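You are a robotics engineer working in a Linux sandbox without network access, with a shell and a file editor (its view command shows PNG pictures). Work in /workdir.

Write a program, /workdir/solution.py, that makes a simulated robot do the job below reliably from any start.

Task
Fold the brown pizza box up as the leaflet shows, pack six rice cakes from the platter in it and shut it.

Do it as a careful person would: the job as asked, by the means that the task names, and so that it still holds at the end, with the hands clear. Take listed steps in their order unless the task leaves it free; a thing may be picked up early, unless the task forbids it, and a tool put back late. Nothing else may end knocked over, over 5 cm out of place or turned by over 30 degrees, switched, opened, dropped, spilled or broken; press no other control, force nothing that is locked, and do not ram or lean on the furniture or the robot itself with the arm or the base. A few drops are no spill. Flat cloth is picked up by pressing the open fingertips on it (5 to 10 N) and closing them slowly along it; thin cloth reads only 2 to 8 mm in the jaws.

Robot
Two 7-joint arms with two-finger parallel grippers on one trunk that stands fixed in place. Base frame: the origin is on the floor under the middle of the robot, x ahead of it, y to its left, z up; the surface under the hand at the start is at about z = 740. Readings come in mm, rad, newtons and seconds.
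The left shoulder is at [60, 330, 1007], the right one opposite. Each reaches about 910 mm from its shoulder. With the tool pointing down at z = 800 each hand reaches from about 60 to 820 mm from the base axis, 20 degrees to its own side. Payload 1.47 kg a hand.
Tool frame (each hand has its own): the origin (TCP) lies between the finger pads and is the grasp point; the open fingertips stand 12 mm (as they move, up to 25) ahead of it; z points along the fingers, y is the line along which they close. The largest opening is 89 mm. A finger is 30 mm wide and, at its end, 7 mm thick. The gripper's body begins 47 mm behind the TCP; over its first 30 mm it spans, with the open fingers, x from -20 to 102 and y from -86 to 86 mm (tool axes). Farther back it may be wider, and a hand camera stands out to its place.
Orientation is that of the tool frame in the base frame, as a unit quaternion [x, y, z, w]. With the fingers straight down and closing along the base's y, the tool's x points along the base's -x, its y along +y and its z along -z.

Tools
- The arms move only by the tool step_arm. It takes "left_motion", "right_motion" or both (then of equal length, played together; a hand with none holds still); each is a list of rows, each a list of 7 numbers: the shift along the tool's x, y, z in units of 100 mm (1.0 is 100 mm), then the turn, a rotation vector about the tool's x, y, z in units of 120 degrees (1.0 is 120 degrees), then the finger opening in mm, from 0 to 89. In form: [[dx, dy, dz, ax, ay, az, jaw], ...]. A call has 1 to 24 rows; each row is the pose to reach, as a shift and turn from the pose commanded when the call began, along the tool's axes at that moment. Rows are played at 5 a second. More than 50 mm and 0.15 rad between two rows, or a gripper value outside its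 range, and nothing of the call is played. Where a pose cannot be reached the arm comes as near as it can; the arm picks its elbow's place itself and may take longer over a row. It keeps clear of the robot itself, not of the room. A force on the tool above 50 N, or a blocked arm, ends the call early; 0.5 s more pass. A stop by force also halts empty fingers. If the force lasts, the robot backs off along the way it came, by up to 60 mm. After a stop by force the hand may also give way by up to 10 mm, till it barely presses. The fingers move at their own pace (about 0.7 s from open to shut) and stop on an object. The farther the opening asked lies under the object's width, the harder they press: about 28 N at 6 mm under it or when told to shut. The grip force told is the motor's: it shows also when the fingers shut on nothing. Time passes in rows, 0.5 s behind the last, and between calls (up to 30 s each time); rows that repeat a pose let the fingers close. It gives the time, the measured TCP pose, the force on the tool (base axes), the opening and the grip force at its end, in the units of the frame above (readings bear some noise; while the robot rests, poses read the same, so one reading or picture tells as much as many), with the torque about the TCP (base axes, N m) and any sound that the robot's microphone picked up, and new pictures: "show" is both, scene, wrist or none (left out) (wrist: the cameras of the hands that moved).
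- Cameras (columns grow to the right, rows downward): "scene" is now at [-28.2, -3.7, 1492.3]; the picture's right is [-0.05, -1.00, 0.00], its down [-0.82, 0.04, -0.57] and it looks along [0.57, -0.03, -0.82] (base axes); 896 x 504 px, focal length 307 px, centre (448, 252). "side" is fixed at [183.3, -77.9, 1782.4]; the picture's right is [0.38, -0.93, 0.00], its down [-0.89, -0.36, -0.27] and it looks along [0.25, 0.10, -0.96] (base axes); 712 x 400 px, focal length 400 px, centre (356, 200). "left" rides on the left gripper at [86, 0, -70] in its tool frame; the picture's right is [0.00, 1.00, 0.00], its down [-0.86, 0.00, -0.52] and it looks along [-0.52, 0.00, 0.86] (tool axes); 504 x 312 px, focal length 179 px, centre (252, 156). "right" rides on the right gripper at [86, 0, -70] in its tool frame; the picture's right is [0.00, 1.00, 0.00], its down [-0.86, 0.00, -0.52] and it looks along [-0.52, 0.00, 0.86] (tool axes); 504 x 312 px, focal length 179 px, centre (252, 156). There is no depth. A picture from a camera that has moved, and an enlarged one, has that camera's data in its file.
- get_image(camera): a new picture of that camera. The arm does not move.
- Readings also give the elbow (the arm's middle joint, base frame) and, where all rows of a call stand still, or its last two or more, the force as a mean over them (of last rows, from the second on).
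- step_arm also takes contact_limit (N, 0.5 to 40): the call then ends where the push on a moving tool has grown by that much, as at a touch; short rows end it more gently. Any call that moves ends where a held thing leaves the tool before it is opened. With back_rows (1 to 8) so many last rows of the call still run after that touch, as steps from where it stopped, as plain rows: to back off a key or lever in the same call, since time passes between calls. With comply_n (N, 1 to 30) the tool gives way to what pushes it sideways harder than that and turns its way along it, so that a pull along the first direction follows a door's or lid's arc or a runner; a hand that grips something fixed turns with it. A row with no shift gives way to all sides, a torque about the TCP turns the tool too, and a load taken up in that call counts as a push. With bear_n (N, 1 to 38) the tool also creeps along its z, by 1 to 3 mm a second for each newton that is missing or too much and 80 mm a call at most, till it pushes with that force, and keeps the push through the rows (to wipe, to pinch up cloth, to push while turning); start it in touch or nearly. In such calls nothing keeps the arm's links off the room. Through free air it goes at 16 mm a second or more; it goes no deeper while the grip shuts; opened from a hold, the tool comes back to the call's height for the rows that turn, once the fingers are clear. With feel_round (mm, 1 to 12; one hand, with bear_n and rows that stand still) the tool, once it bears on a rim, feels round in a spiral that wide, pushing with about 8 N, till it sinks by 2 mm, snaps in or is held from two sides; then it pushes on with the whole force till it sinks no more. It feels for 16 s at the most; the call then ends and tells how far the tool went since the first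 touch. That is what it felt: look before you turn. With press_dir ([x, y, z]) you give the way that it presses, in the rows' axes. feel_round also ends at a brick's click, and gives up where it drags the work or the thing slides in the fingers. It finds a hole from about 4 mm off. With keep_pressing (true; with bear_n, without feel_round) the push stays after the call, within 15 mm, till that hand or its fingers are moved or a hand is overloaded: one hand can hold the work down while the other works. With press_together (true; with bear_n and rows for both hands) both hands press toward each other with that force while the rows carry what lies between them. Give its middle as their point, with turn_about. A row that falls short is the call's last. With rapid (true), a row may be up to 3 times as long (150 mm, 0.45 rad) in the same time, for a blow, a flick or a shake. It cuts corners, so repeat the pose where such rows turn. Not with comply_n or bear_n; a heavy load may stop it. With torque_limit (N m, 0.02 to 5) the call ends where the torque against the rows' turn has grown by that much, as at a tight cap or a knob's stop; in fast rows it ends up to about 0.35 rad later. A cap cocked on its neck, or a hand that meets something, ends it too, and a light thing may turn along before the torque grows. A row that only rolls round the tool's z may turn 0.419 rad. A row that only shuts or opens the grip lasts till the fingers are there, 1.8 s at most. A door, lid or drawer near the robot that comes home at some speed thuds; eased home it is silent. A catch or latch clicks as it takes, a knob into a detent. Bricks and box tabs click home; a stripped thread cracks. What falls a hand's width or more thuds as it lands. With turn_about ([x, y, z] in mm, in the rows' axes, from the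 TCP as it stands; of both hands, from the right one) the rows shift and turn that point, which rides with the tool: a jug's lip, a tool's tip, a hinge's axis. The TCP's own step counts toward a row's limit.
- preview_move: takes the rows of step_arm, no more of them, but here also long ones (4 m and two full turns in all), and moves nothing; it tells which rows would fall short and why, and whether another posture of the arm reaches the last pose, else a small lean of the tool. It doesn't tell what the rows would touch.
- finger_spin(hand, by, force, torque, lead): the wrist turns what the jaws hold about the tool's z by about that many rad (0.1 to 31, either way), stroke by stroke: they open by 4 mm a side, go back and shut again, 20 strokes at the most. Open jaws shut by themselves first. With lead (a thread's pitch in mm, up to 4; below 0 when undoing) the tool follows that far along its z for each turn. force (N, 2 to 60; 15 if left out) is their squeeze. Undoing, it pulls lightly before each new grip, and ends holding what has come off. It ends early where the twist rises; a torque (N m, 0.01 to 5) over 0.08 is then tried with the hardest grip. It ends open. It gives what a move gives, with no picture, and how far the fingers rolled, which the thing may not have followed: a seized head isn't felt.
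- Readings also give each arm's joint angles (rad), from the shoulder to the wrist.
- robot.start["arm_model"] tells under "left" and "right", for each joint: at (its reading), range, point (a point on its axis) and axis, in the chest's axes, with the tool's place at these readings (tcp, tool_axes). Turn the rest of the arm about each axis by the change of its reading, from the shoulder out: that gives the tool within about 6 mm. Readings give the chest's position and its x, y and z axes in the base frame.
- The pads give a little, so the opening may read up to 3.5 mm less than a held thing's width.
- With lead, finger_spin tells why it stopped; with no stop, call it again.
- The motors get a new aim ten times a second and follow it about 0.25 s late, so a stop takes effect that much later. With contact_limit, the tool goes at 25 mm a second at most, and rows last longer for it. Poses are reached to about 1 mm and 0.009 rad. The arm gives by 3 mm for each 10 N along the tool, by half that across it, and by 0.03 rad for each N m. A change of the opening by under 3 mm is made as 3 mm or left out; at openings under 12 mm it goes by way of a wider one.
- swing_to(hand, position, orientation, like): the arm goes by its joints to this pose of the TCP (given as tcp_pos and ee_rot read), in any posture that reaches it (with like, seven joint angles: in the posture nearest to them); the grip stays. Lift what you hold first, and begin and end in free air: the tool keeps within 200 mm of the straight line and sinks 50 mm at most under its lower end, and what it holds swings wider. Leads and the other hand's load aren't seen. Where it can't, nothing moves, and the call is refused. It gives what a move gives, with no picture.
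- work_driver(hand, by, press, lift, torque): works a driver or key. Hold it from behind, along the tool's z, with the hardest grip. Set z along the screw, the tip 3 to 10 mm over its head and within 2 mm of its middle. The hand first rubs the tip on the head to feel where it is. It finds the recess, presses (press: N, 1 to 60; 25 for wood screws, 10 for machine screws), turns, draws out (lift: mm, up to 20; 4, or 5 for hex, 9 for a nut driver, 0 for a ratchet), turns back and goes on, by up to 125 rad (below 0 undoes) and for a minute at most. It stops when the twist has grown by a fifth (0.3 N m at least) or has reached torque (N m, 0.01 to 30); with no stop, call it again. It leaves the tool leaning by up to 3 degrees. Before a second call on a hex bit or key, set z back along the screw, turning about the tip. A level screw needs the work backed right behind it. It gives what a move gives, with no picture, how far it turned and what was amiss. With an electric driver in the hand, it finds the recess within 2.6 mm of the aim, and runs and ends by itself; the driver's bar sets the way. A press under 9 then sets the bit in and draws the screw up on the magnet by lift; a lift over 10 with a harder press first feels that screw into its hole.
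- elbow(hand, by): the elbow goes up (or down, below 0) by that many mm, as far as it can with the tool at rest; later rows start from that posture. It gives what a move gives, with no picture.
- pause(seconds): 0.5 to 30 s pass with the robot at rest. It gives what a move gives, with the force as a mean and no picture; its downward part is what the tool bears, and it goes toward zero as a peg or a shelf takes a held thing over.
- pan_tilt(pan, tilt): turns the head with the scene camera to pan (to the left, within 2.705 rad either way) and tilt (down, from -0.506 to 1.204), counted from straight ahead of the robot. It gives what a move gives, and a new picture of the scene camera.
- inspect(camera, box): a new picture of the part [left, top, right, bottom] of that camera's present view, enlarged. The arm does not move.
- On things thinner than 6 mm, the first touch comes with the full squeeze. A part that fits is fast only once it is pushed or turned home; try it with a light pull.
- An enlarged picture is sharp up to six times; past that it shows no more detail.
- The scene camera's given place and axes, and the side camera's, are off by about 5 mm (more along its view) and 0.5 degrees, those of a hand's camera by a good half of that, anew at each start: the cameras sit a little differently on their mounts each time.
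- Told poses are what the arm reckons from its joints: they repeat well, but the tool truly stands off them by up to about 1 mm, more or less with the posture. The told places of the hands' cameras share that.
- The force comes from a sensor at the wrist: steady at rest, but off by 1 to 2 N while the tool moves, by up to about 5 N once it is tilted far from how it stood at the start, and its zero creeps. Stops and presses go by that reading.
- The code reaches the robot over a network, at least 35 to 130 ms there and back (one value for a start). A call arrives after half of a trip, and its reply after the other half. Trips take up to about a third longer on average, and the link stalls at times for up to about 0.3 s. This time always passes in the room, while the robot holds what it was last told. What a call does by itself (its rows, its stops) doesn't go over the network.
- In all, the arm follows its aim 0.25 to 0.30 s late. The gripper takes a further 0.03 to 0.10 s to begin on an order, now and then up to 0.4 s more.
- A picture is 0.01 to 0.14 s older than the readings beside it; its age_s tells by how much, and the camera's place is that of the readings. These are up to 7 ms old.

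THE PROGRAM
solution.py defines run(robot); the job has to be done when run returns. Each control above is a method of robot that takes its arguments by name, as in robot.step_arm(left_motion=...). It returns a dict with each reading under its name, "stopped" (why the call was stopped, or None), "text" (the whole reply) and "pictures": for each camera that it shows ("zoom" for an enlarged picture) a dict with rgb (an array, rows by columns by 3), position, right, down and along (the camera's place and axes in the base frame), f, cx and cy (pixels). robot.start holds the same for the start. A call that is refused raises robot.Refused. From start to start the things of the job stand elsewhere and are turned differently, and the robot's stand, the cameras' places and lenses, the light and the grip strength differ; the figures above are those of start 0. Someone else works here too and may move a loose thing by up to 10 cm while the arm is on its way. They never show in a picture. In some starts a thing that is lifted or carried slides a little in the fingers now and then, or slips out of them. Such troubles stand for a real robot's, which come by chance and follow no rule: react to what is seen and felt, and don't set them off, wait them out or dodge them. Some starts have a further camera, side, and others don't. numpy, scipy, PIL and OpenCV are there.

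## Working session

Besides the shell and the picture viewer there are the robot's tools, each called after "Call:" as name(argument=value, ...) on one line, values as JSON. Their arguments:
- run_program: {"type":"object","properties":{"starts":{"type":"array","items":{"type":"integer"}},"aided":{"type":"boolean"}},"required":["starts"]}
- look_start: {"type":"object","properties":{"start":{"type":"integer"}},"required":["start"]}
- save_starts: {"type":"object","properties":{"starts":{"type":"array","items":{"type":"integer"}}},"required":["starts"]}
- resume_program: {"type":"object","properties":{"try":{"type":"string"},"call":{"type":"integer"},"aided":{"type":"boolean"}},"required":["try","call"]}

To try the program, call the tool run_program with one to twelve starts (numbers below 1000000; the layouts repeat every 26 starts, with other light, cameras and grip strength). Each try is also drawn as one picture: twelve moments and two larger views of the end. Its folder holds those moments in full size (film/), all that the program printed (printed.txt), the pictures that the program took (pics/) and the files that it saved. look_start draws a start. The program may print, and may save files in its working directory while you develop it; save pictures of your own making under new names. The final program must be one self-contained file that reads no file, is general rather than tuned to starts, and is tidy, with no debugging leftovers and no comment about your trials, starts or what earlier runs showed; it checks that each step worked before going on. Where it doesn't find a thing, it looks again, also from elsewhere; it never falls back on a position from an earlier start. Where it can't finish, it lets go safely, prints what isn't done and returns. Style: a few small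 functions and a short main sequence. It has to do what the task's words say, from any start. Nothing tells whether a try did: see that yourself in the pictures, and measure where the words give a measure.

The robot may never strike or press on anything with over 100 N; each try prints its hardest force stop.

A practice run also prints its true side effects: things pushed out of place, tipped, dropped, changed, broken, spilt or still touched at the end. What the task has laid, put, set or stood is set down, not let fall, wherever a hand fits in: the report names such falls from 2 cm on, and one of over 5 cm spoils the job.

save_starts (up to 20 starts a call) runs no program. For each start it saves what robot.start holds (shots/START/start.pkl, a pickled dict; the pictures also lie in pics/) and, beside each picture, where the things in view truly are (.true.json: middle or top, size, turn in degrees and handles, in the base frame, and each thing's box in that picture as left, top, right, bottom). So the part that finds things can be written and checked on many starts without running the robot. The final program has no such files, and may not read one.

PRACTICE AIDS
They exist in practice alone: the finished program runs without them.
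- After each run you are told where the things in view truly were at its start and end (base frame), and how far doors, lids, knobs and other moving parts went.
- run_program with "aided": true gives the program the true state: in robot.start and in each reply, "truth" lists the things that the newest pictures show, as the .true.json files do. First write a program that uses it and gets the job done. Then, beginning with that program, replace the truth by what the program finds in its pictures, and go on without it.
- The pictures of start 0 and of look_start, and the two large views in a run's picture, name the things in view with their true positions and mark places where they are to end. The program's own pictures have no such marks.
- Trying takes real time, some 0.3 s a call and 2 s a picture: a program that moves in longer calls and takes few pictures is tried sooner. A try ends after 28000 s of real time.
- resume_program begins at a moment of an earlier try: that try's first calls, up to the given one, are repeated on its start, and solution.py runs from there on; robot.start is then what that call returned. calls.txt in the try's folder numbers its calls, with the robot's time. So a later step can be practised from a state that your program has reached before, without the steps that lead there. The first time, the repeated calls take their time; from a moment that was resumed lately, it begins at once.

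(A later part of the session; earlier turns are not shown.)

View /workdir/my/m0.png

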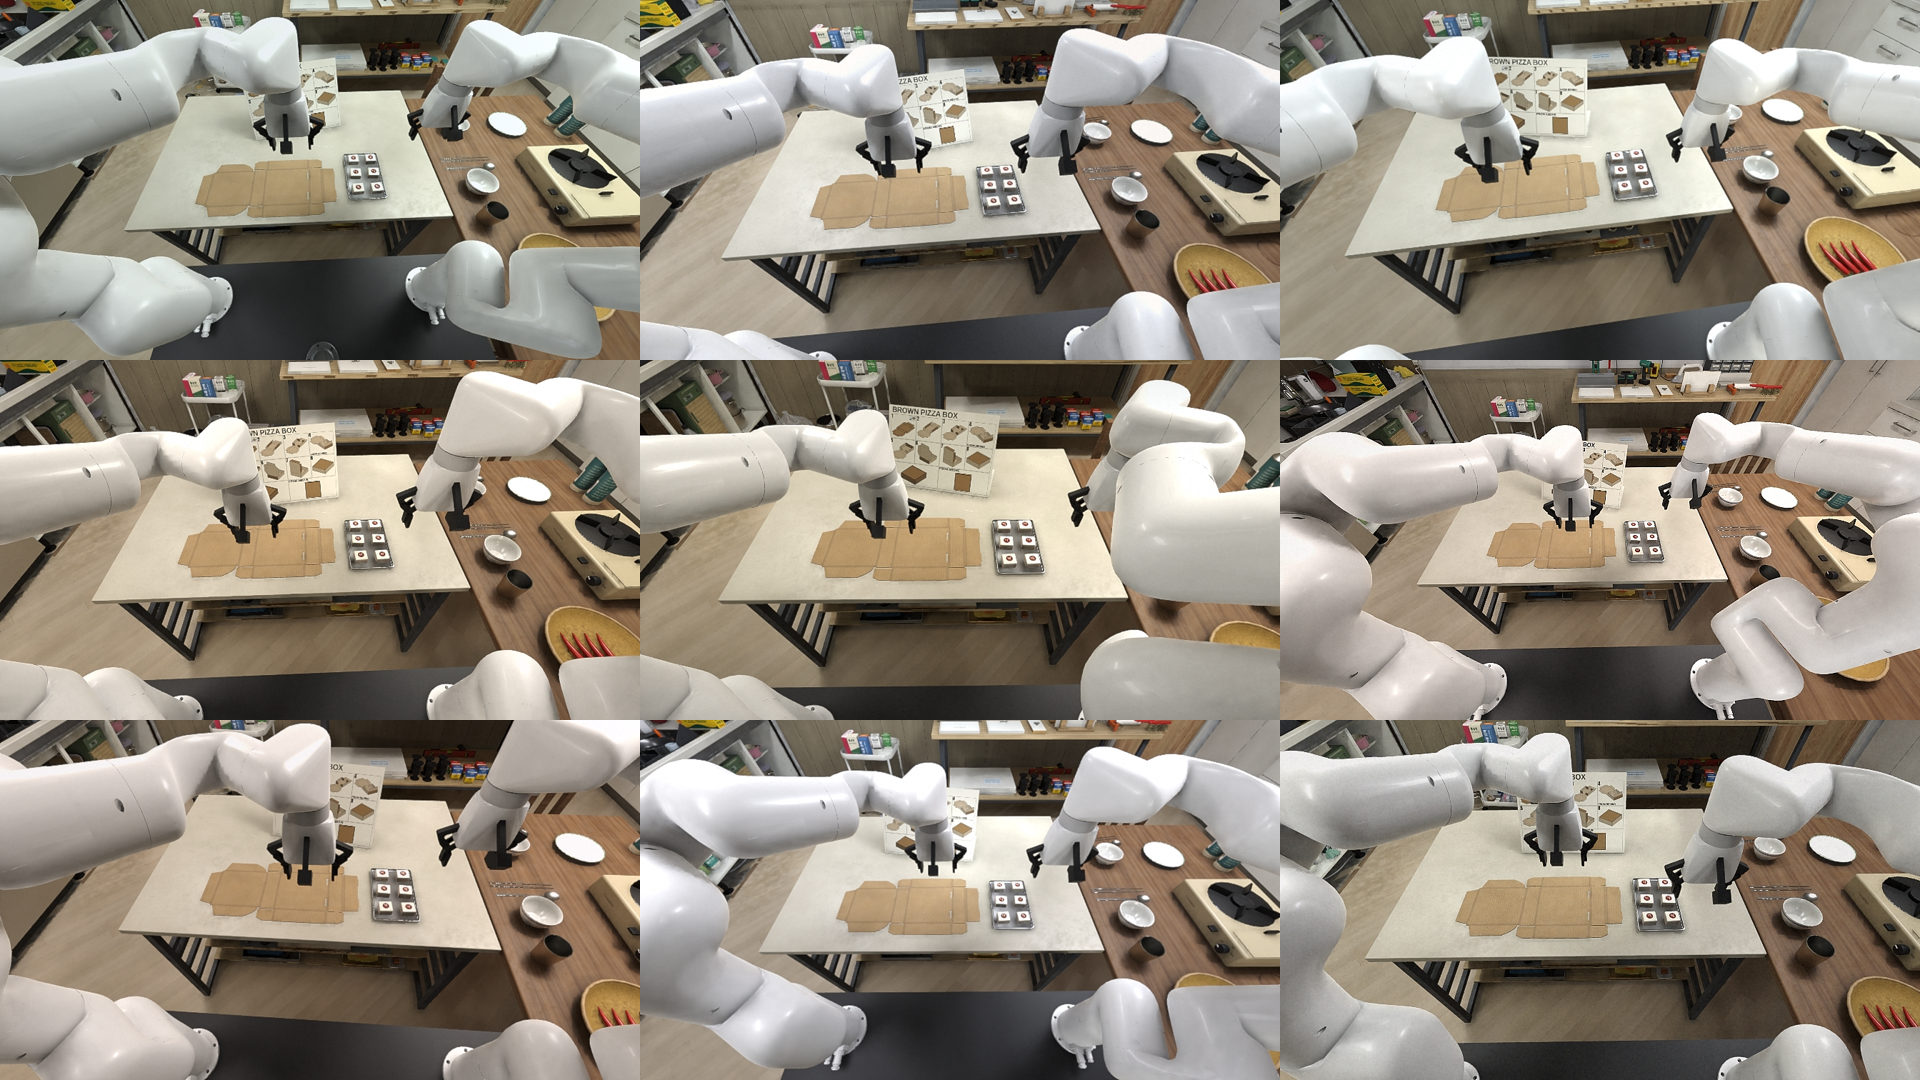

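View /workdir/my/m9.png

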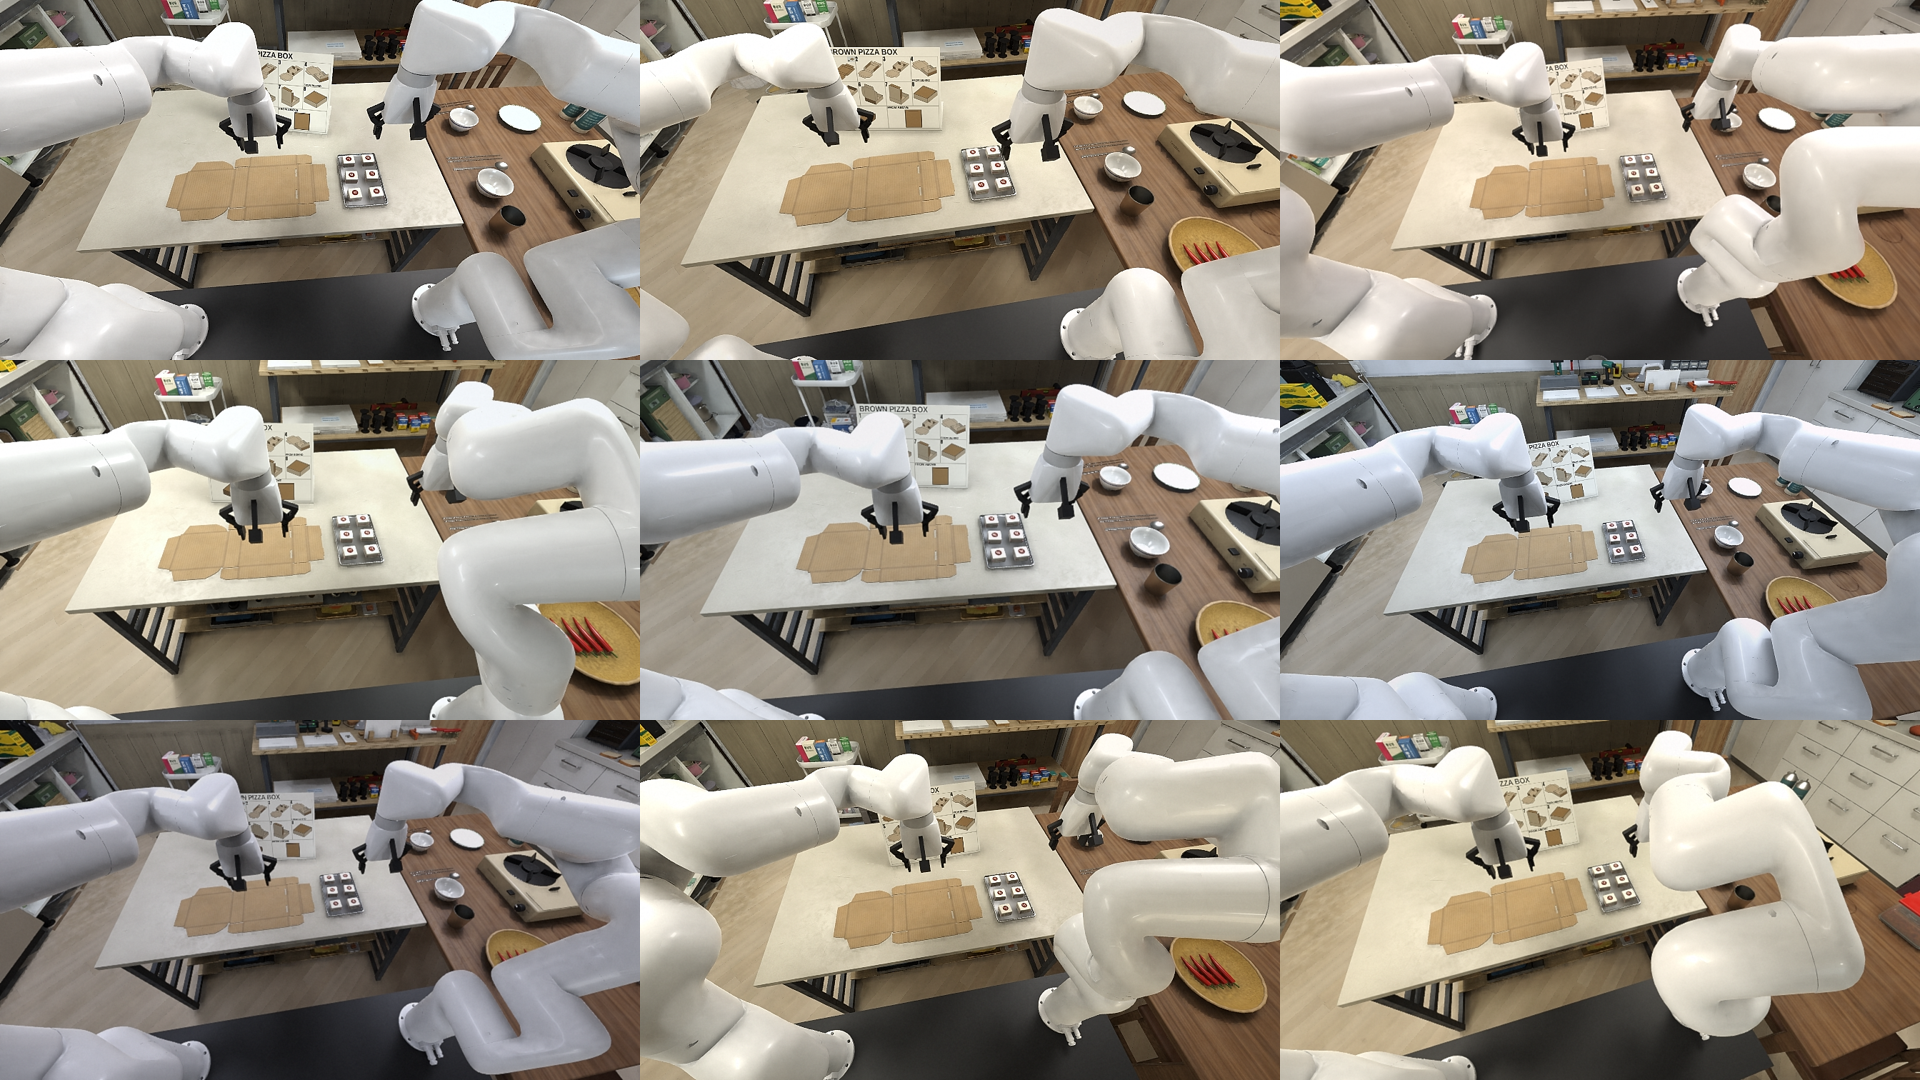

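View /workdir/my/m18.png

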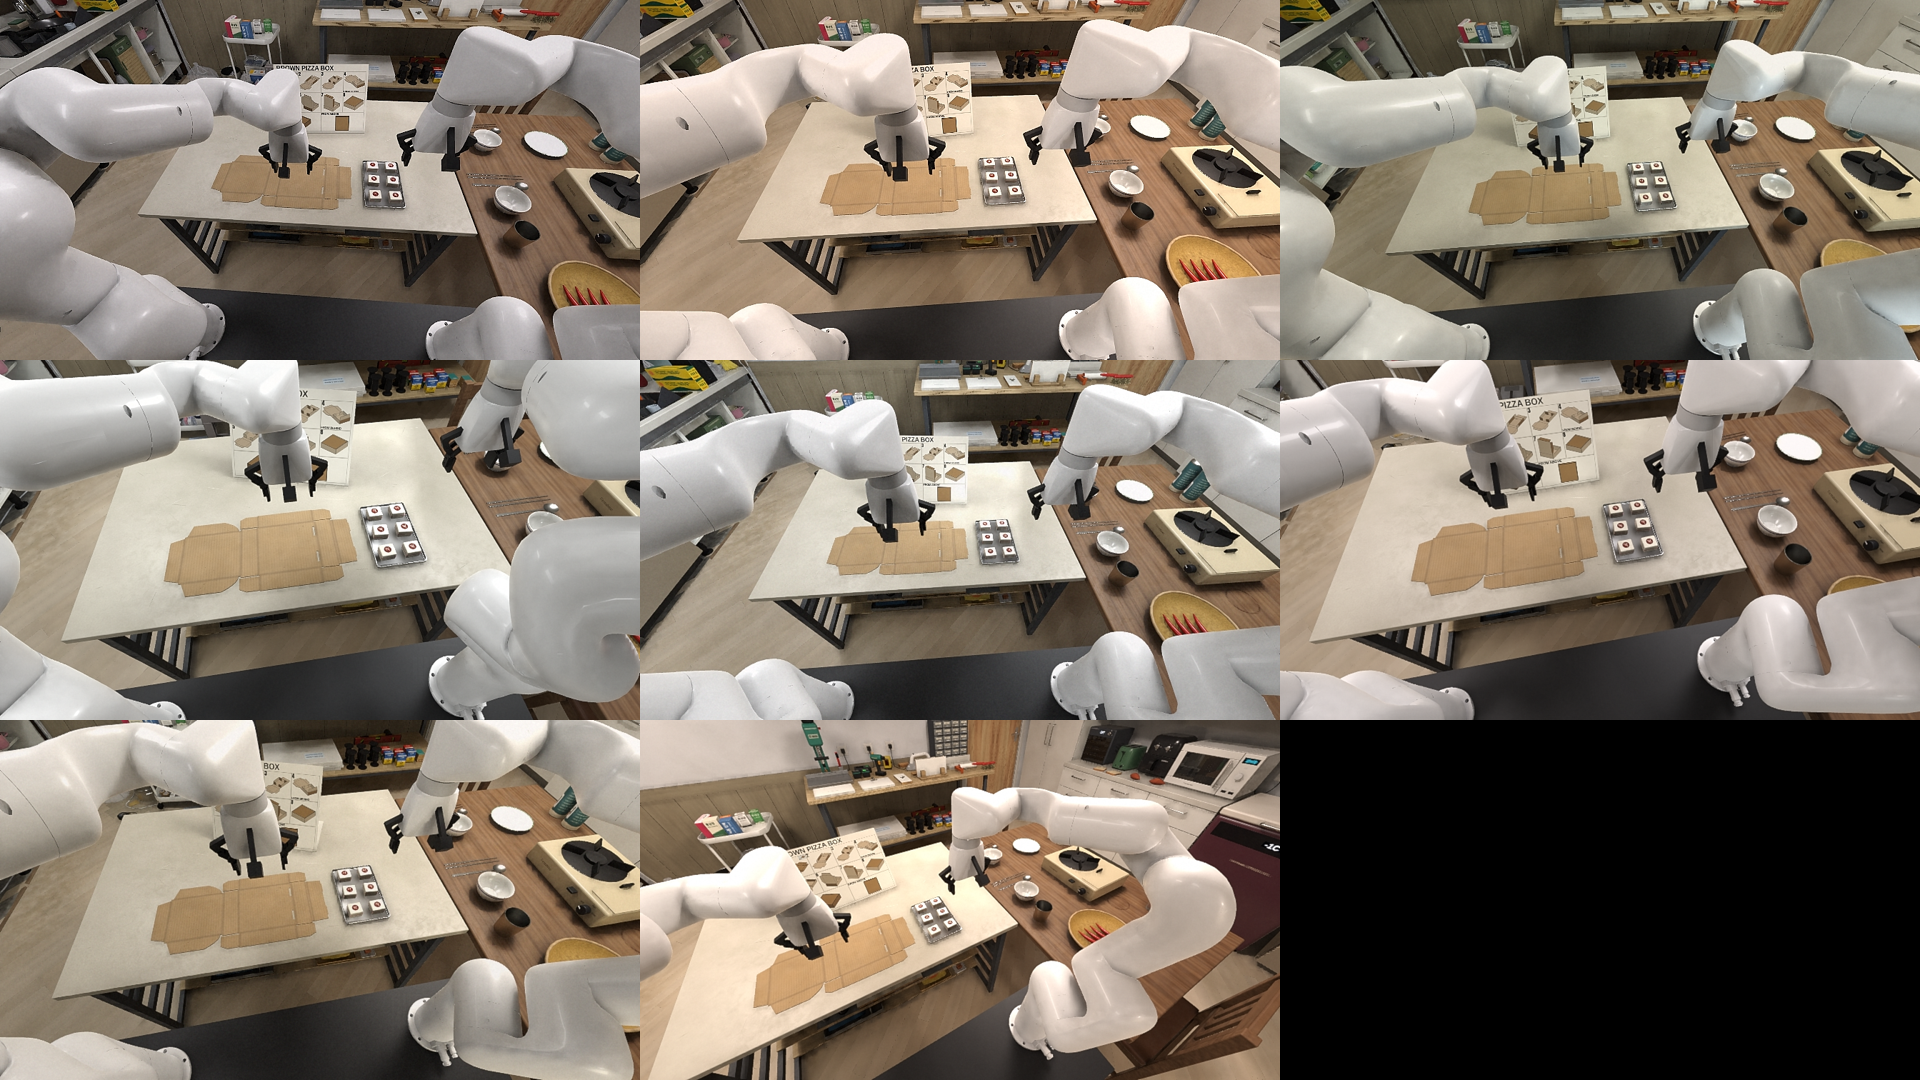

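```bash
cd /workdir; cat > solution.py <<'EOF'
import numpy as np, json
from scipy.spatial.transform import Rotation as Ro
def run(robot):
    print(json.dumps(robot.start.get('truth'),indent=0)[:200])
    r=robot.swing_to(hand='left',position=[400,480,1050],orientation=[0,1,0,0])
    print(r['text'])
    r=robot.get_image(camera='scene')
    print(r.keys())
    print(r.get('truth'))
    r=robot.inspect(camera='scene',box=[335,70,485,185])
    r=robot.inspect(camera='scene',box=[345,80,415,130])
    r=robot.inspect(camera='scene',box=[405,80,475,130])
    r=robot.inspect(camera='scene',box=[345,115,415,165])
    r=robot.inspect(camera='scene',box=[405,115,475,165])
    r=robot.inspect(camera='scene',box=[265,205,485,315])
    r=robot.inspect(camera='scene',box=[385,215,485,315])
    r=robot.inspect(camera='scene',box=[265,215,385,315])
    print(r['text'])
    r=robot.get_image(camera='side')
    r=robot.inspect(camera='side',box=[300,0,500,110])
EOF
```

```text
(no output)
```

Call:
run_program(starts=[0], aided=true)

```text
start 0: the program ran to its end; ended at 7 s after 12 calls; force stops 0; side effects: none; picture: runs/003_start0/film.png
truly, at the start (base frame, mm): brown pizza box middle [463.0, 117.0, 741.0], turned 0.0 degrees; rice cake middle [500.0, -242.0, 758.0], turned -94.0 degrees; brown pizza box inside top [463.0, 118.0, 743.0], turned 0.0 degrees; rice cake middle [500.0, -168.0, 758.0], turned -94.0 degrees; rice cake middle [575.0, -168.0, 758.0], turned -89.0 degrees; rice cake middle [425.0, -242.0, 758.0], turned -87.0 degrees; rice cake middle [575.0, -242.0, 758.0], turned -89.0 degrees; rice cake middle [425.0, -168.0, 758.0], turned -87.0 degrees; brown pizza box left side middle [352.0, 117.0, 741.0], turned to 0.0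 degrees (shut 90.0, open 0.0); platter middle [500.0, -205.0, 746.0], turned -90.0 degrees; brown pizza box left front ear middle [352.0, -1.0, 741.0], turned to -0.0 degrees (shut 90.0, open 0.0); brown pizza box front wall middle [463.0, 0.0, 741.0], turned to -0.0 degrees (shut 90.0, open 0.0); brown pizza box wall top middle [463.0, -29.0, 741.0], turned to -0.0 degrees (shut 90.0, open 0.0); brown pizza box inner wall middle [463.0, -56.0, 741.0], turned to 0.0 degrees (shut 90.0, open 0.0); brown pizza box left back ear middle [352.0, 233.0, 741.0], turned to 0.0 degrees (shut 90.0, open 0.0); brown pizza box back wall middle [463.0, 233.0, 741.0], turned to -0.0 degrees (shut 90.0, open 0.0)
truly, at the end (base frame, mm): brown pizza box middle [463.0, 117.0, 741.0], turned 0.0 degrees; rice cake middle [500.0, -242.0, 758.0], turned -94.0 degrees; brown pizza box inside top [463.0, 118.0, 743.0], turned 0.0 degrees; rice cake middle [500.0, -168.0, 758.0], turned -94.0 degrees; rice cake middle [575.0, -168.0, 758.0], turned -89.0 degrees; rice cake middle [425.0, -242.0, 758.0], turned -87.0 degrees; rice cake middle [575.0, -242.0, 758.0], turned -89.0 degrees; rice cake middle [425.0, -168.0, 758.0], turned -87.0 degrees; brown pizza box lid flap middle [464.0, 452.0, 741.0], turned to 0.0 degrees (shut 90.0, open 0.0); platter middle [500.0, -205.0, 746.0], turned -90.0 degrees; brown pizza box left lid wing middle [362.0, 348.0, 741.0], turned to 0.0 degrees (shut 90.0, open 0.0); brown pizza box lid middle [463.0, 345.0, 741.0], turned to 0.0 degrees (shut 90.0, open 0.0); brown pizza box right lid wing middle [565.0, 348.0, 741.0], turned to 0.0 degrees (shut 90.0, open 0.0); brown pizza box left back ear middle [352.0, 233.0, 741.0], turned to 0.0 degrees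 (shut 90.0, open 0.0); brown pizza box back wall middle [463.0, 233.0, 741.0], turned to -0.0 degrees (shut 90.0, open 0.0); brown pizza box inner wall middle [463.0, -56.0, 741.0], turned to 0.0 degrees (shut 90.0, open 0.0)
truly, parts that move: brown pizza box left side turns from 90 (shut) to 0 (open) degrees: 0 at the start, 0 to 0 on the way, 0 at the end; brown pizza box left front ear turns from 90 (shut) to 0 (open) degrees: -0 at the start, -0 to -0 on the way, -0 at the end; brown pizza box front wall turns from 90 (shut) to 0 (open) degrees: -0 at the start, -0 to -0 on the way, -0 at the end; brown pizza box wall top turns from 90 (shut) to 0 (open) degrees: -0 at the start, -0 to -0 on the way, -0 at the end; brown pizza box inner wall turns from 90 (shut) to 0 (open) degrees: 0 at the start, 0 to 0 on the way, 0 at the end; brown pizza box left back ear turns from 90 (shut) to 0 (open) degrees: 0 at the start, 0 to 0 on the way, 0 at the end; brown pizza box back wall turns from 90 (shut) to 0 (open) degrees: -0 at the start, -0 to -0 on the way, -0 at the end; brown pizza box lid flap turns from 90 (shut) to 0 (open) degrees: 0 at the start, 0 to 0 on the way, 0 at the end
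t_top_z': [744.0, 772.0]}, {'name': 'brown pizza box inside', 'top': [463.0, 118.0, 743.0], 'size': [146.0, 146.0], 'yaw': 0.0}, {'name': 'rice cake', 'centre': [500.0, -168.0, 758.0], 'size': [44.0, 40.0, 28.0], 'yaw': -94.0, 'tilt': 0, 'foot_top_z': [744.0, 772.0]}, {'name': 'rice cake', 'centre': [575.0, -168.0, 758.0], 'size': [44.0, 40.0, 28.0], 'yaw': -89.0, 'tilt': 0, 'foot_top_z': [744.0, 772.0]}, {'name': 'rice cake', 'centre': [425.0, -242.0, 758.0], 'size': [44.0, 40.0, 28.0], 'yaw': -87.0, 'tilt': 0, 'foot_top_z': [744.0, 772.0]}, {'name': 'rice cake', 'centre': [575.0, -242.0, 758.0], 'size': [44.0, 40.0, 28.0], 'yaw': -89.0, 'tilt': 0, 'foot_top_z': [744.0, 772.0]}, {'name': 'rice cake', 'centre': [425.0, -168.0, 758.0], 'size': [44.0, 40.0, 28.0], 'yaw': -87.0, 'tilt': 0, 'foot_top_z': [744.0, 772.0]}, {'name': 'brown pizza box lid flap', 'centre': [464.0, 452.0, 741.0], 'handles': [[464.0, 465.0, 741.0]], 'moves': 'turns', 'axis': [1.0, 0.0, 0.0], 'pivot': [464.0, 431.0, 741.0], 'now': 0.0, 'shut_open': [90.0, 0.0]}, {'name': 'platter', 'centre': [500.0, -205.0, 746.0], 'size': [150.0, 235.0, 12.0], 'yaw': -90.0, 'tilt': 0, 'foot_top_z': [740.0, 752.0]}, {'name': 'brown pizza box left lid wing', 'centre': [362.0, 348.0, 741.0], 'handles': [[348.0, 360.0, 741.0]], 'moves': 'turns', 'axis': [0.0, 1.0, 0.0], 'pivot': [381.0, 345.0, 741.0], 'now': 0.0, 'shut_open': [90.0, 0.0]}, {'name': 'brown pizza box lid', 'centre': [463.0, 345.0, 741.0], 'moves': 'turns', 'axis': [1.0, 0.0, 0.0], 'pivot': [463.0, 258.0, 741.0], 'now': 0.0, 'shut_open': [90.0, 0.0]}, {'name': 'brown pizza box right lid wing', 'centre': [565.0, 348.0, 741.0], 'handles': [[580.0, 360.0, 741.0]], 'moves': 'turns', 'axis': [0.0, -1.0, 0.0], 'pivot': [545.0, 345.0, 741.0], 'now': 0.0, 'shut_open':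 [90.0, 0.0]}, {'name': 'brown pizza box left back ear', 'centre': [352.0, 233.0, 741.0], 'handles': [[362.0, 254.0, 741.0]], 'moves': 'turns', 'axis': [1.0, 0.0, 0.0], 'pivot': [351.0, 205.0, 741.0], 'now': 0.0, 'shut_open': [90.0, 0.0]}, {'name': 'brown pizza box back wall', 'centre': [463.0, 233.0, 741.0], 'moves': 'turns', 'axis': [1.0, 0.0, 0.0], 'pivot': [463.0, 208.0, 741.0], 'now': -0.0, 'shut_open': [90.0, 0.0]}, {'name': 'brown pizza box inner wall', 'centre': [463.0, -56.0, 741.0], 'handles': [[463.0, -73.0, 741.0]], 'moves': 'turns', 'axis': [-1.0, 0.0, 0.0], 'pivot': [463.0, -32.0, 741.0], 'now': 0.0, 'shut_open': [90.0, 0.0]}]
5.04 times; it has an f, cx and cy of its own
```

```bash
cd /workdir; ls -R runs/003_start0; head -c 1500 runs/003_start0/printed.txt; cat runs/003_start0/calls.txt; cat runs/003_start0/pics/004*.json | head -c 600
```

```text
runs/003_start0:
calls.txt
film
film.png
pics
printed.txt
solution.py

runs/003_start0/film:
00_0s.png
01_0s.png
02_6s.png
03_6s.png
04_6s.png
05_6s.png
06_6s.png
07_6s.png
08_6s.png
09_6s.png
10_7s.png
11_7s.png

runs/003_start0/pics:
000_left.json
000_left.png
000_right.json
000_right.png
000_scene.json
000_scene.png
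000_side.json
000_side.png
003_scene.json
003_scene.png
004_zoom.json
004_zoom.png
005_zoom.json
005_zoom.png
006_zoom.json
006_zoom.png
007_zoom.json
007_zoom.png
008_zoom.json
008_zoom.png
009_zoom.json
009_zoom.png
010_zoom.json
010_zoom.png
011_zoom.json
011_zoom.png
012_side.json
012_side.png
013_zoom.json
013_zoom.png
[
{
"name": "brown pizza box",
"centre": [
463.0,
117.0,
741.0
],
"size": [
173.0,
183.0,
3.0
],
"yaw": 0.0,
"tilt": 0,
"foot_top_z": [
740.0,
743.0
]
},
{
"name": "rice cake",
"centre": [
500.0,
-242
time_s: 5.6
left_tcp_pos: [399.7, 480.0, 1049.4]
left_ee_rot: [0.0, 1.0, -0.001, 0.0]
left_wrist_force: [0.0, 0.0, 0.0]
left_wrist_torque: [0.01, -0.01, 0.0]
left_gripper_width: 88.7
left_grip_force: 0.1
left_joint angles: [-2.238, -1.342, 0.88, 2.053, 0.995, 2.033, 1.772]
left_elbow: [263.0, 136.8, 1105.9]
right_tcp_pos: [434.7, -341.5, 1037.2]
right_ee_rot: [-0.001, 1.0, -0.001, 0.0]
right_wrist_force: [-0.2, -0.1, 0.1]
right_wrist_torque: [0.02, -0.03, 0.0]
right_gripper_width: 88.7
right_grip_force: 0.1
right_joint angles: [1.107, -0.628, -0.874, 2.164, -0.475, 1.431, -2.733]
right_elbow: [30.8, -478.0, 1264.1]
chest position: [-0.1, -0.0, 1007.1]
chest axes: [[1.0, 0.0, 0.0], [0.0, 1.0, 0.0], [0.0, 0.0, 1.0]]
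head pan, tilt: [-0.051, 0.965]
dict_keys(['stopped', 'text', 'taken', 'truth', 'pictures'])
[{'name': 'brown pizza box', 'centre': [463.0, 117.0, 741.0], 'size': [173.0, 183.0, 3.0], 'yaw': 0.0, 'tilt': 0, 'foot_top_z': [740.0, 743.0]}, {'name': 'rice cake', 'centre': [500.0, -242.0, 758.0], 'size': [44.0, 40.0, 28.0], 'yaw': -94.0, 'tilt': 0, 'foot_top_z': [744.0, 772.0]}, {'name': 'brown pizza box inside', 'top': [463.0, 118.0, 743.0], 'size': [146.0, 146.0], 'yaw': 0.0}, {'name': 'rice cake', 'centre': [500.0, -168.0, 758.0], 'size': [44.0, 40.0, 28.0], 'yaw': -94.1 5.6 s swing_to
2 5.6 s get_image
3 5.8 s inspect
4 5.8 s inspect
5 5.9 s inspect
6 6.0 s inspect
7 6.1 s inspect
8 6.3 s inspect
9 6.4 s inspect
10 6.4 s inspect
11 6.5 s get_image
12 6.6 s inspect
{"position": [-28.2, -3.7, 1492.3], "right": [-0.05, -0.9988, 0.0], "down": [-0.8208, 0.0411, -0.5698], "along": [0.5691, -0.0285, -0.8218], "f": 1344.4, "cx": 614.5, "cy": 797.6, "age_s": 0.034}
```

View /workdir/runs/003_start0/pics/004_zoom.png

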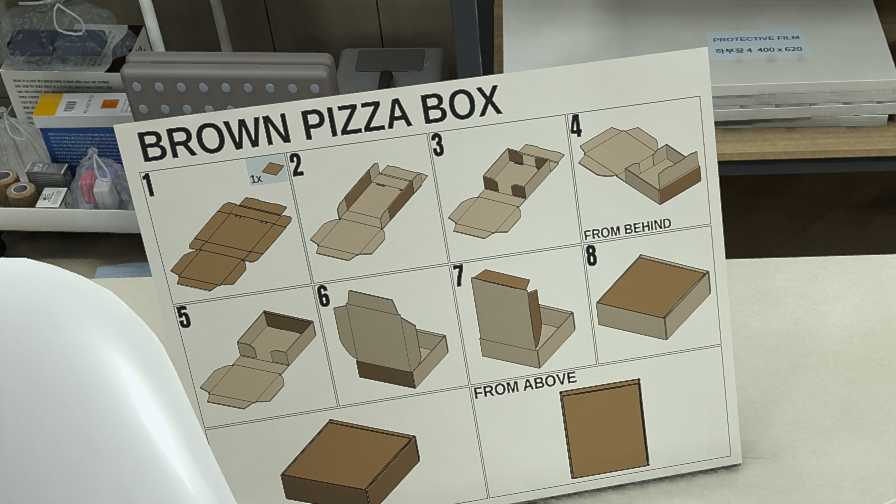

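View /workdir/runs/003_start0/pics/013_zoom.png

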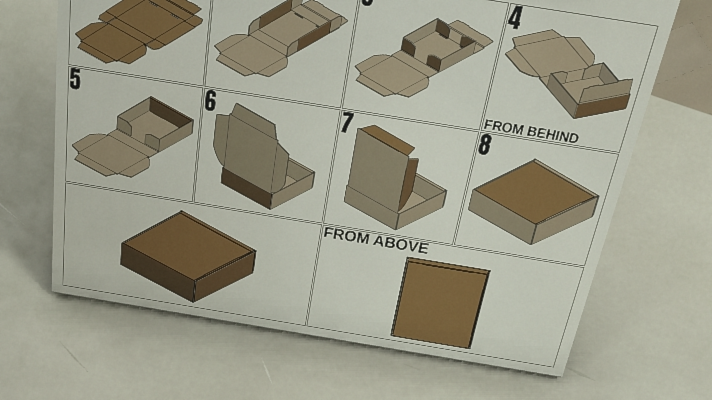

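View /workdir/runs/003_start0/film.png

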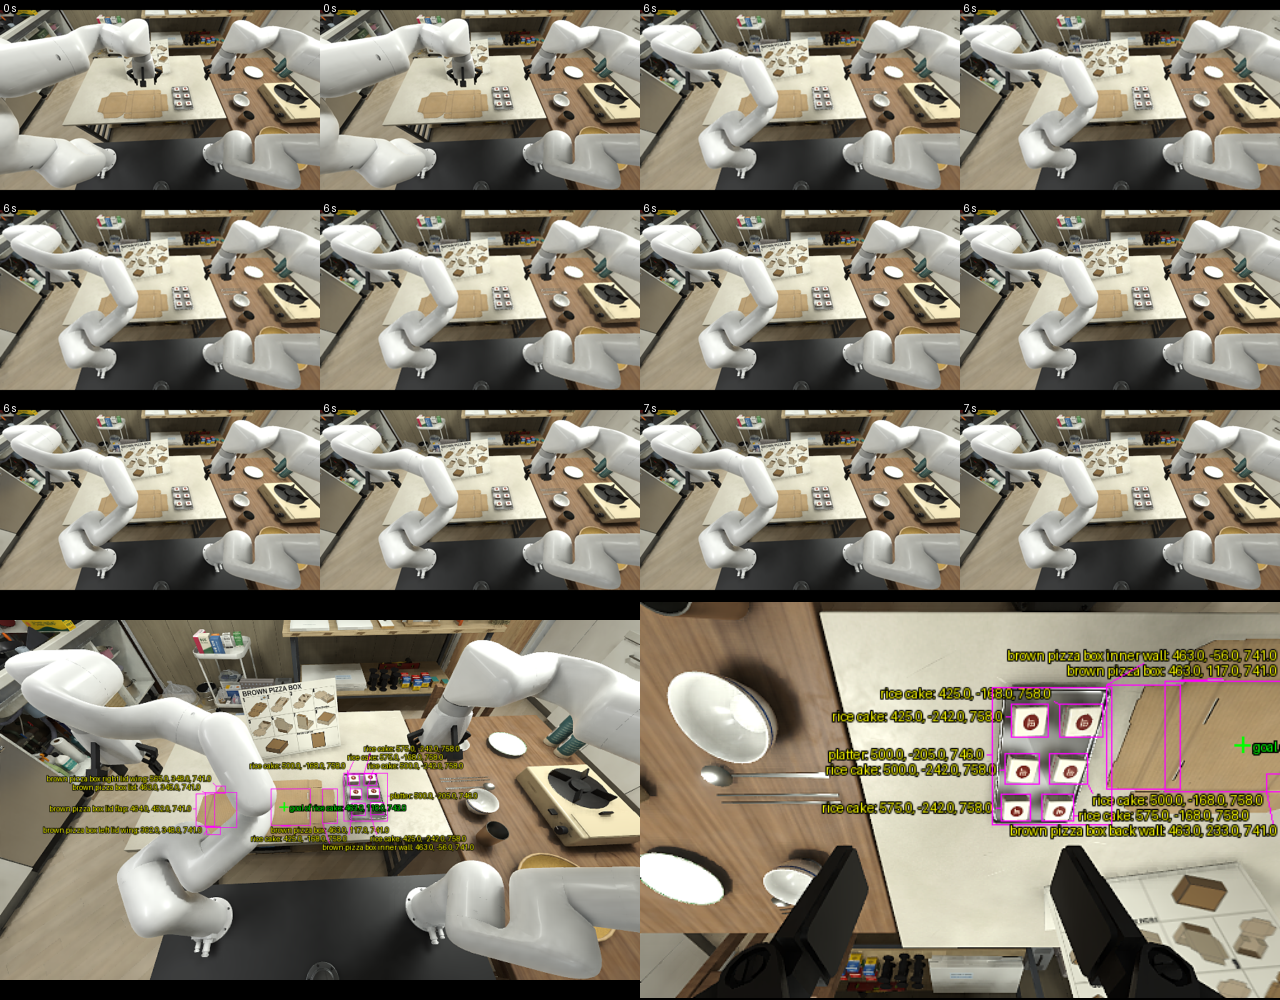

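```bash
cd /workdir; python3 -c "
from PIL import Image
W=Image.new('RGB',(1792,1008))
for i,n in enumerate([5,6,7,8]):
    W.paste(Image.open(f'runs/003_start0/pics/00{n}_zoom.png'),((i%2)*896,(i//2)*504))
W.save('my/leaf.png')"
```

```text
(no output)
```

View /workdir/my/leaf.png

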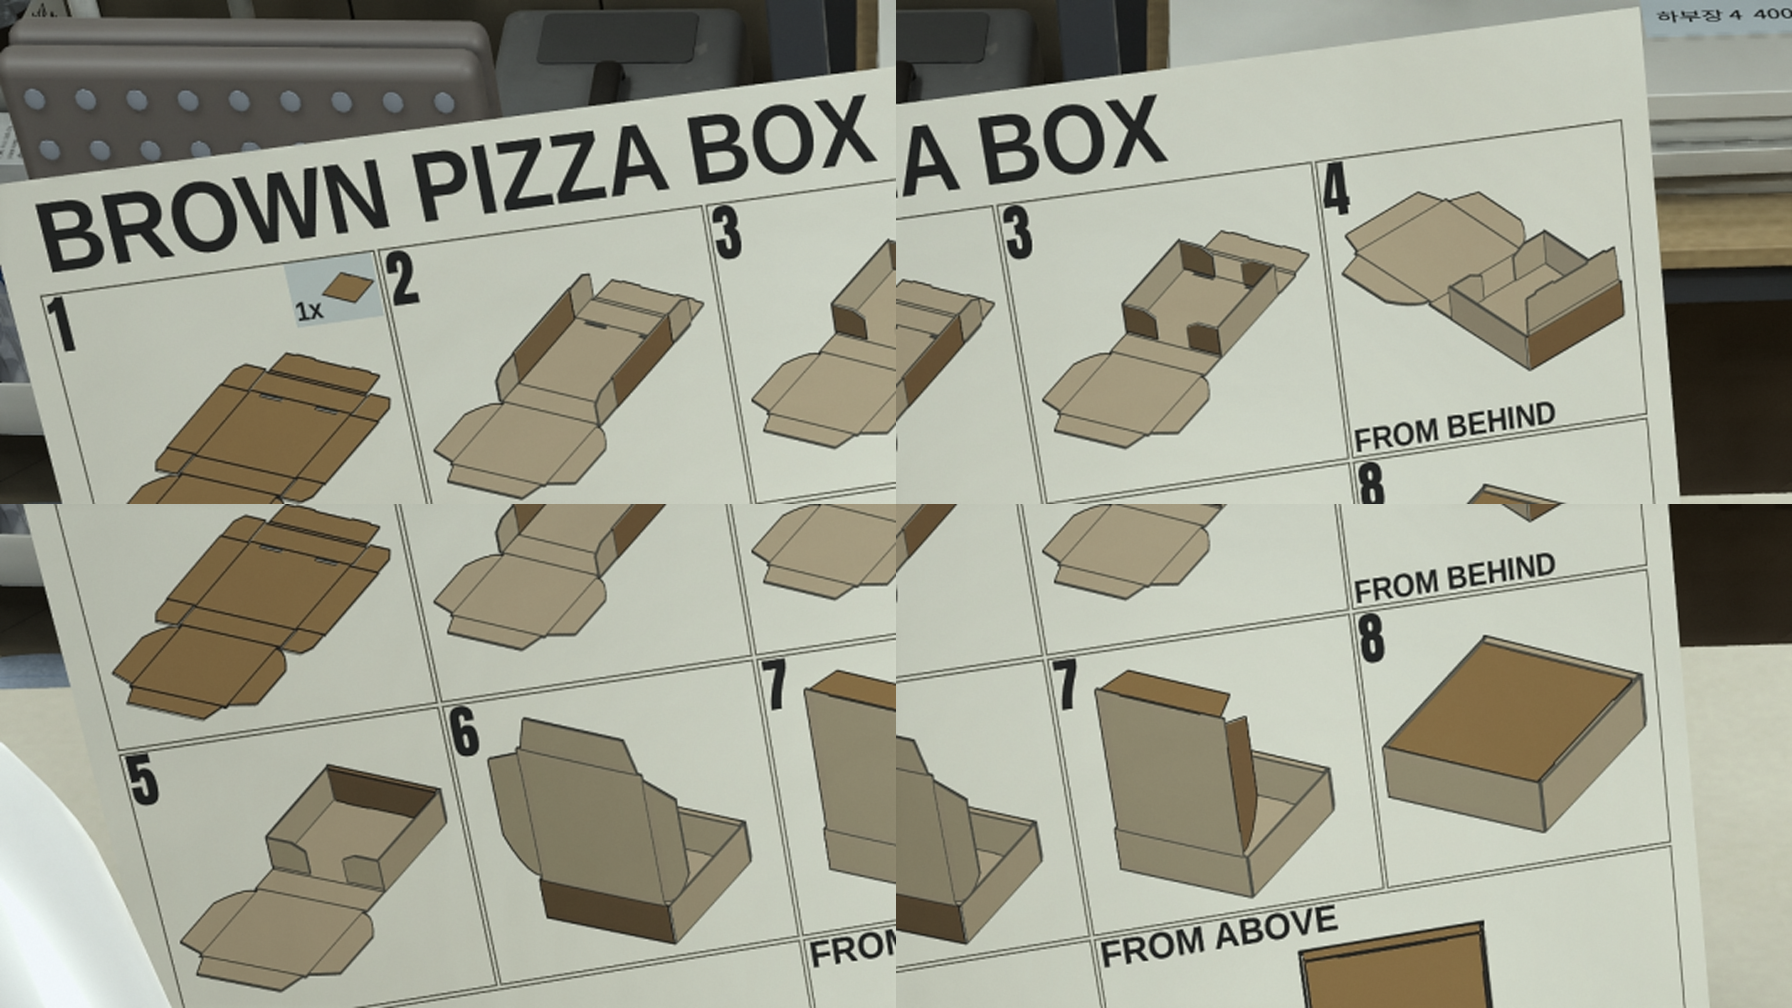

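View /workdir/runs/003_start0/pics/010_zoom.png

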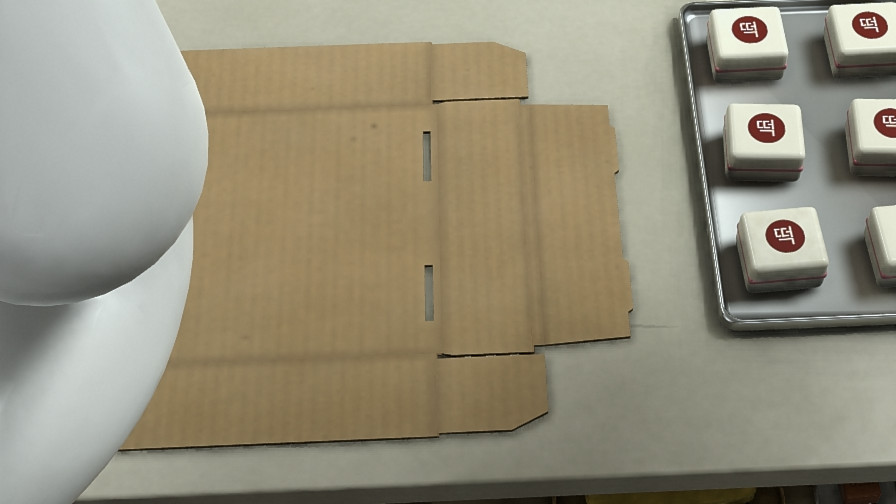

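```bash
cd /workdir; mkdir -p dev; python3 -c "import mujoco" ; python3 -c "import matplotlib; print(matplotlib.__version__)"; pip list 2>/dev/null | head -30
cat > dev/lib0.py <<'EOF'
import numpy as np, json
from scipy.spatial.transform import Rotation as Ro
np.set_printoptions(precision=1, suppress=True, linewidth=200)
X,Y,Z=np.eye(3)
def rot(ax,deg): return Ro.from_rotvec(np.asarray(ax,float)*np.radians(deg))
DOWN=Ro.from_quat([0,1,0,0])
def V(*a): return np.array(a,float)
class Arms:
    def __init__(s,robot):
        s.robot=robot; s.last=robot.start; s.cmd={}; s.jaw={}
        for h in ('left','right'):
            s.sync(h); s.jaw[h]=min(89,s.last[h+'_gripper_width'])
    def pose(s,h): return np.array(s.last[h+'_tcp_pos'],float),Ro.from_quat(s.last[h+'_ee_rot'])
    def force(s,h): return np.array(s.last[h+'_wrist_force'],float)
    def sync(s,h): s.cmd[h]=s.pose(h)
    def line(s,h,p=None,R=None,jaw=None,step=40,turn=0.14,start=None,n=None):
        p0,R0=(start or s.cmd[h])[:2]
        p=p0 if p is None else np.asarray(p,float); R=R0 if R is None else R
        if jaw is None: jaw=start[2] if start else s.jaw[h]
        rv=(R0.inv()*R).as_rotvec()
        n=n or max(1,int(np.ceil(max(np.linalg.norm(p-p0)/step,np.linalg.norm(rv)/turn))))
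        return [(p0+(p-p0)*k/n,R0*Ro.from_rotvec(rv*k/n),jaw) for k in range(1,n+1)]
    def play(s,left=None,right=None,**kw):
        paths={h:list(p) for h,p in (('left',left),('right',right)) if p}
        n=max(map(len,paths.values()))
        for p in paths.values(): p+= [p[-1]]*(n-len(p))
        for i in range(0,n,24):
            args={}
            for h,path in paths.items():
                p0,R0=s.cmd[h]
                args[h+'_motion']=[[*(R0.inv().apply(p-p0)/100),*((R0.inv()*R).as_rotvec()/np.radians(120)),float(j)] for p,R,j in path[i:i+24]]
            k=dict(kw)
            if i+24<n: k.pop('show',None)
            s.last=s.robot.step_arm(**args,**k)
            for h,path in paths.items():
                p,R,j=path[i:i+24][-1]; s.cmd[h]=(p,R); s.jaw[h]=j
            if s.last['stopped']:
                for h in paths: s.sync(h)
                break
        return s.last
    def go(s,h,p=None,R=None,jaw=None,step=40,turn=0.14,**kw):
        return s.play(**{h:s.line(h,p,R,jaw,step,turn)},**kw)
    def rep(s,tag,hs=('left','right')):
        r=s.last
        for h in hs:
            p,R=s.pose(h)
            print(f"{tag} t={r['time_s']} {h} p={p} err={p-s.cmd[h][0]} rerr={np.degrees((R*s.cmd[h][1].inv()).as_rotvec())} F={s.force(h)} w={r[h+'_gripper_width']} g={r[h+'_grip_force']} q={np.round(r[h+'_joint angles'],2).tolist()}")
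        if r['stopped']: print('   STOPPED',r['stopped'])
        extra=[l for l in r['text'].split('\n') if not l.startswith(('time_s','left_','right_','chest','head'))]
        if extra: print('   ',extra)
def angles(r):
    return {t['name'].replace('brown pizza box','').strip():(t['now'] if 'now' in t else (t.get('centre'),t.get('yaw'),t.get('tilt'))) for t in r.get('truth',[]) if t['name'].startswith('brown') and 'inside' not in t['name']}
EOF
cat > dev/e1.py <<'EOF'
def run(robot):
    A=Arms(robot)
    A.play(left=A.line('left',V(400,620,1000),DOWN),right=A.line('right',V(400,-350,1000),DOWN))
    A.rep('out')
    r=robot.get_image(camera='scene'); print(json.dumps(r['truth']))
    r=robot.inspect(camera='scene',box=[265,205,485,315])
    r=robot.get_image(camera='side'); print(json.dumps(r['truth']))
    r=robot.inspect(camera='side',box=[130,70,430,280]); print(json.dumps(r['truth']))
    A.go('left',V(450,560,800))
    for jaw in (89,75,60,45,30,15,0):
        A.go('left',V(450,560,775),jaw=jaw); A.go('left',jaw=jaw)
        A.rep('above',['left'])
        A.go('left',V(450,560,745),step=2,contact_limit=3)
        A.rep(f'touch {jaw}',['left'])
        A.last=robot.pause(seconds=0.5); A.rep('  rest',['left'])
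        p=A.cmd['left'][0]
        A.go('left',p+V(0,0,-1)); A.rep('  -1',['left'])
        A.go('left',p+V(0,0,-2)); A.rep('  -2',['left'])
        A.go('left',V(450,560,775))
EOF
cat dev/lib0.py dev/e1.py > solution.py
```

```text
Traceback (most recent call last):
  File "<string>", line 1, in <module>
    import matplotlib; print(matplotlib.__version__)
    ^^^^^^^^^^^^^^^^^
ModuleNotFoundError: No module named 'matplotlib'
```

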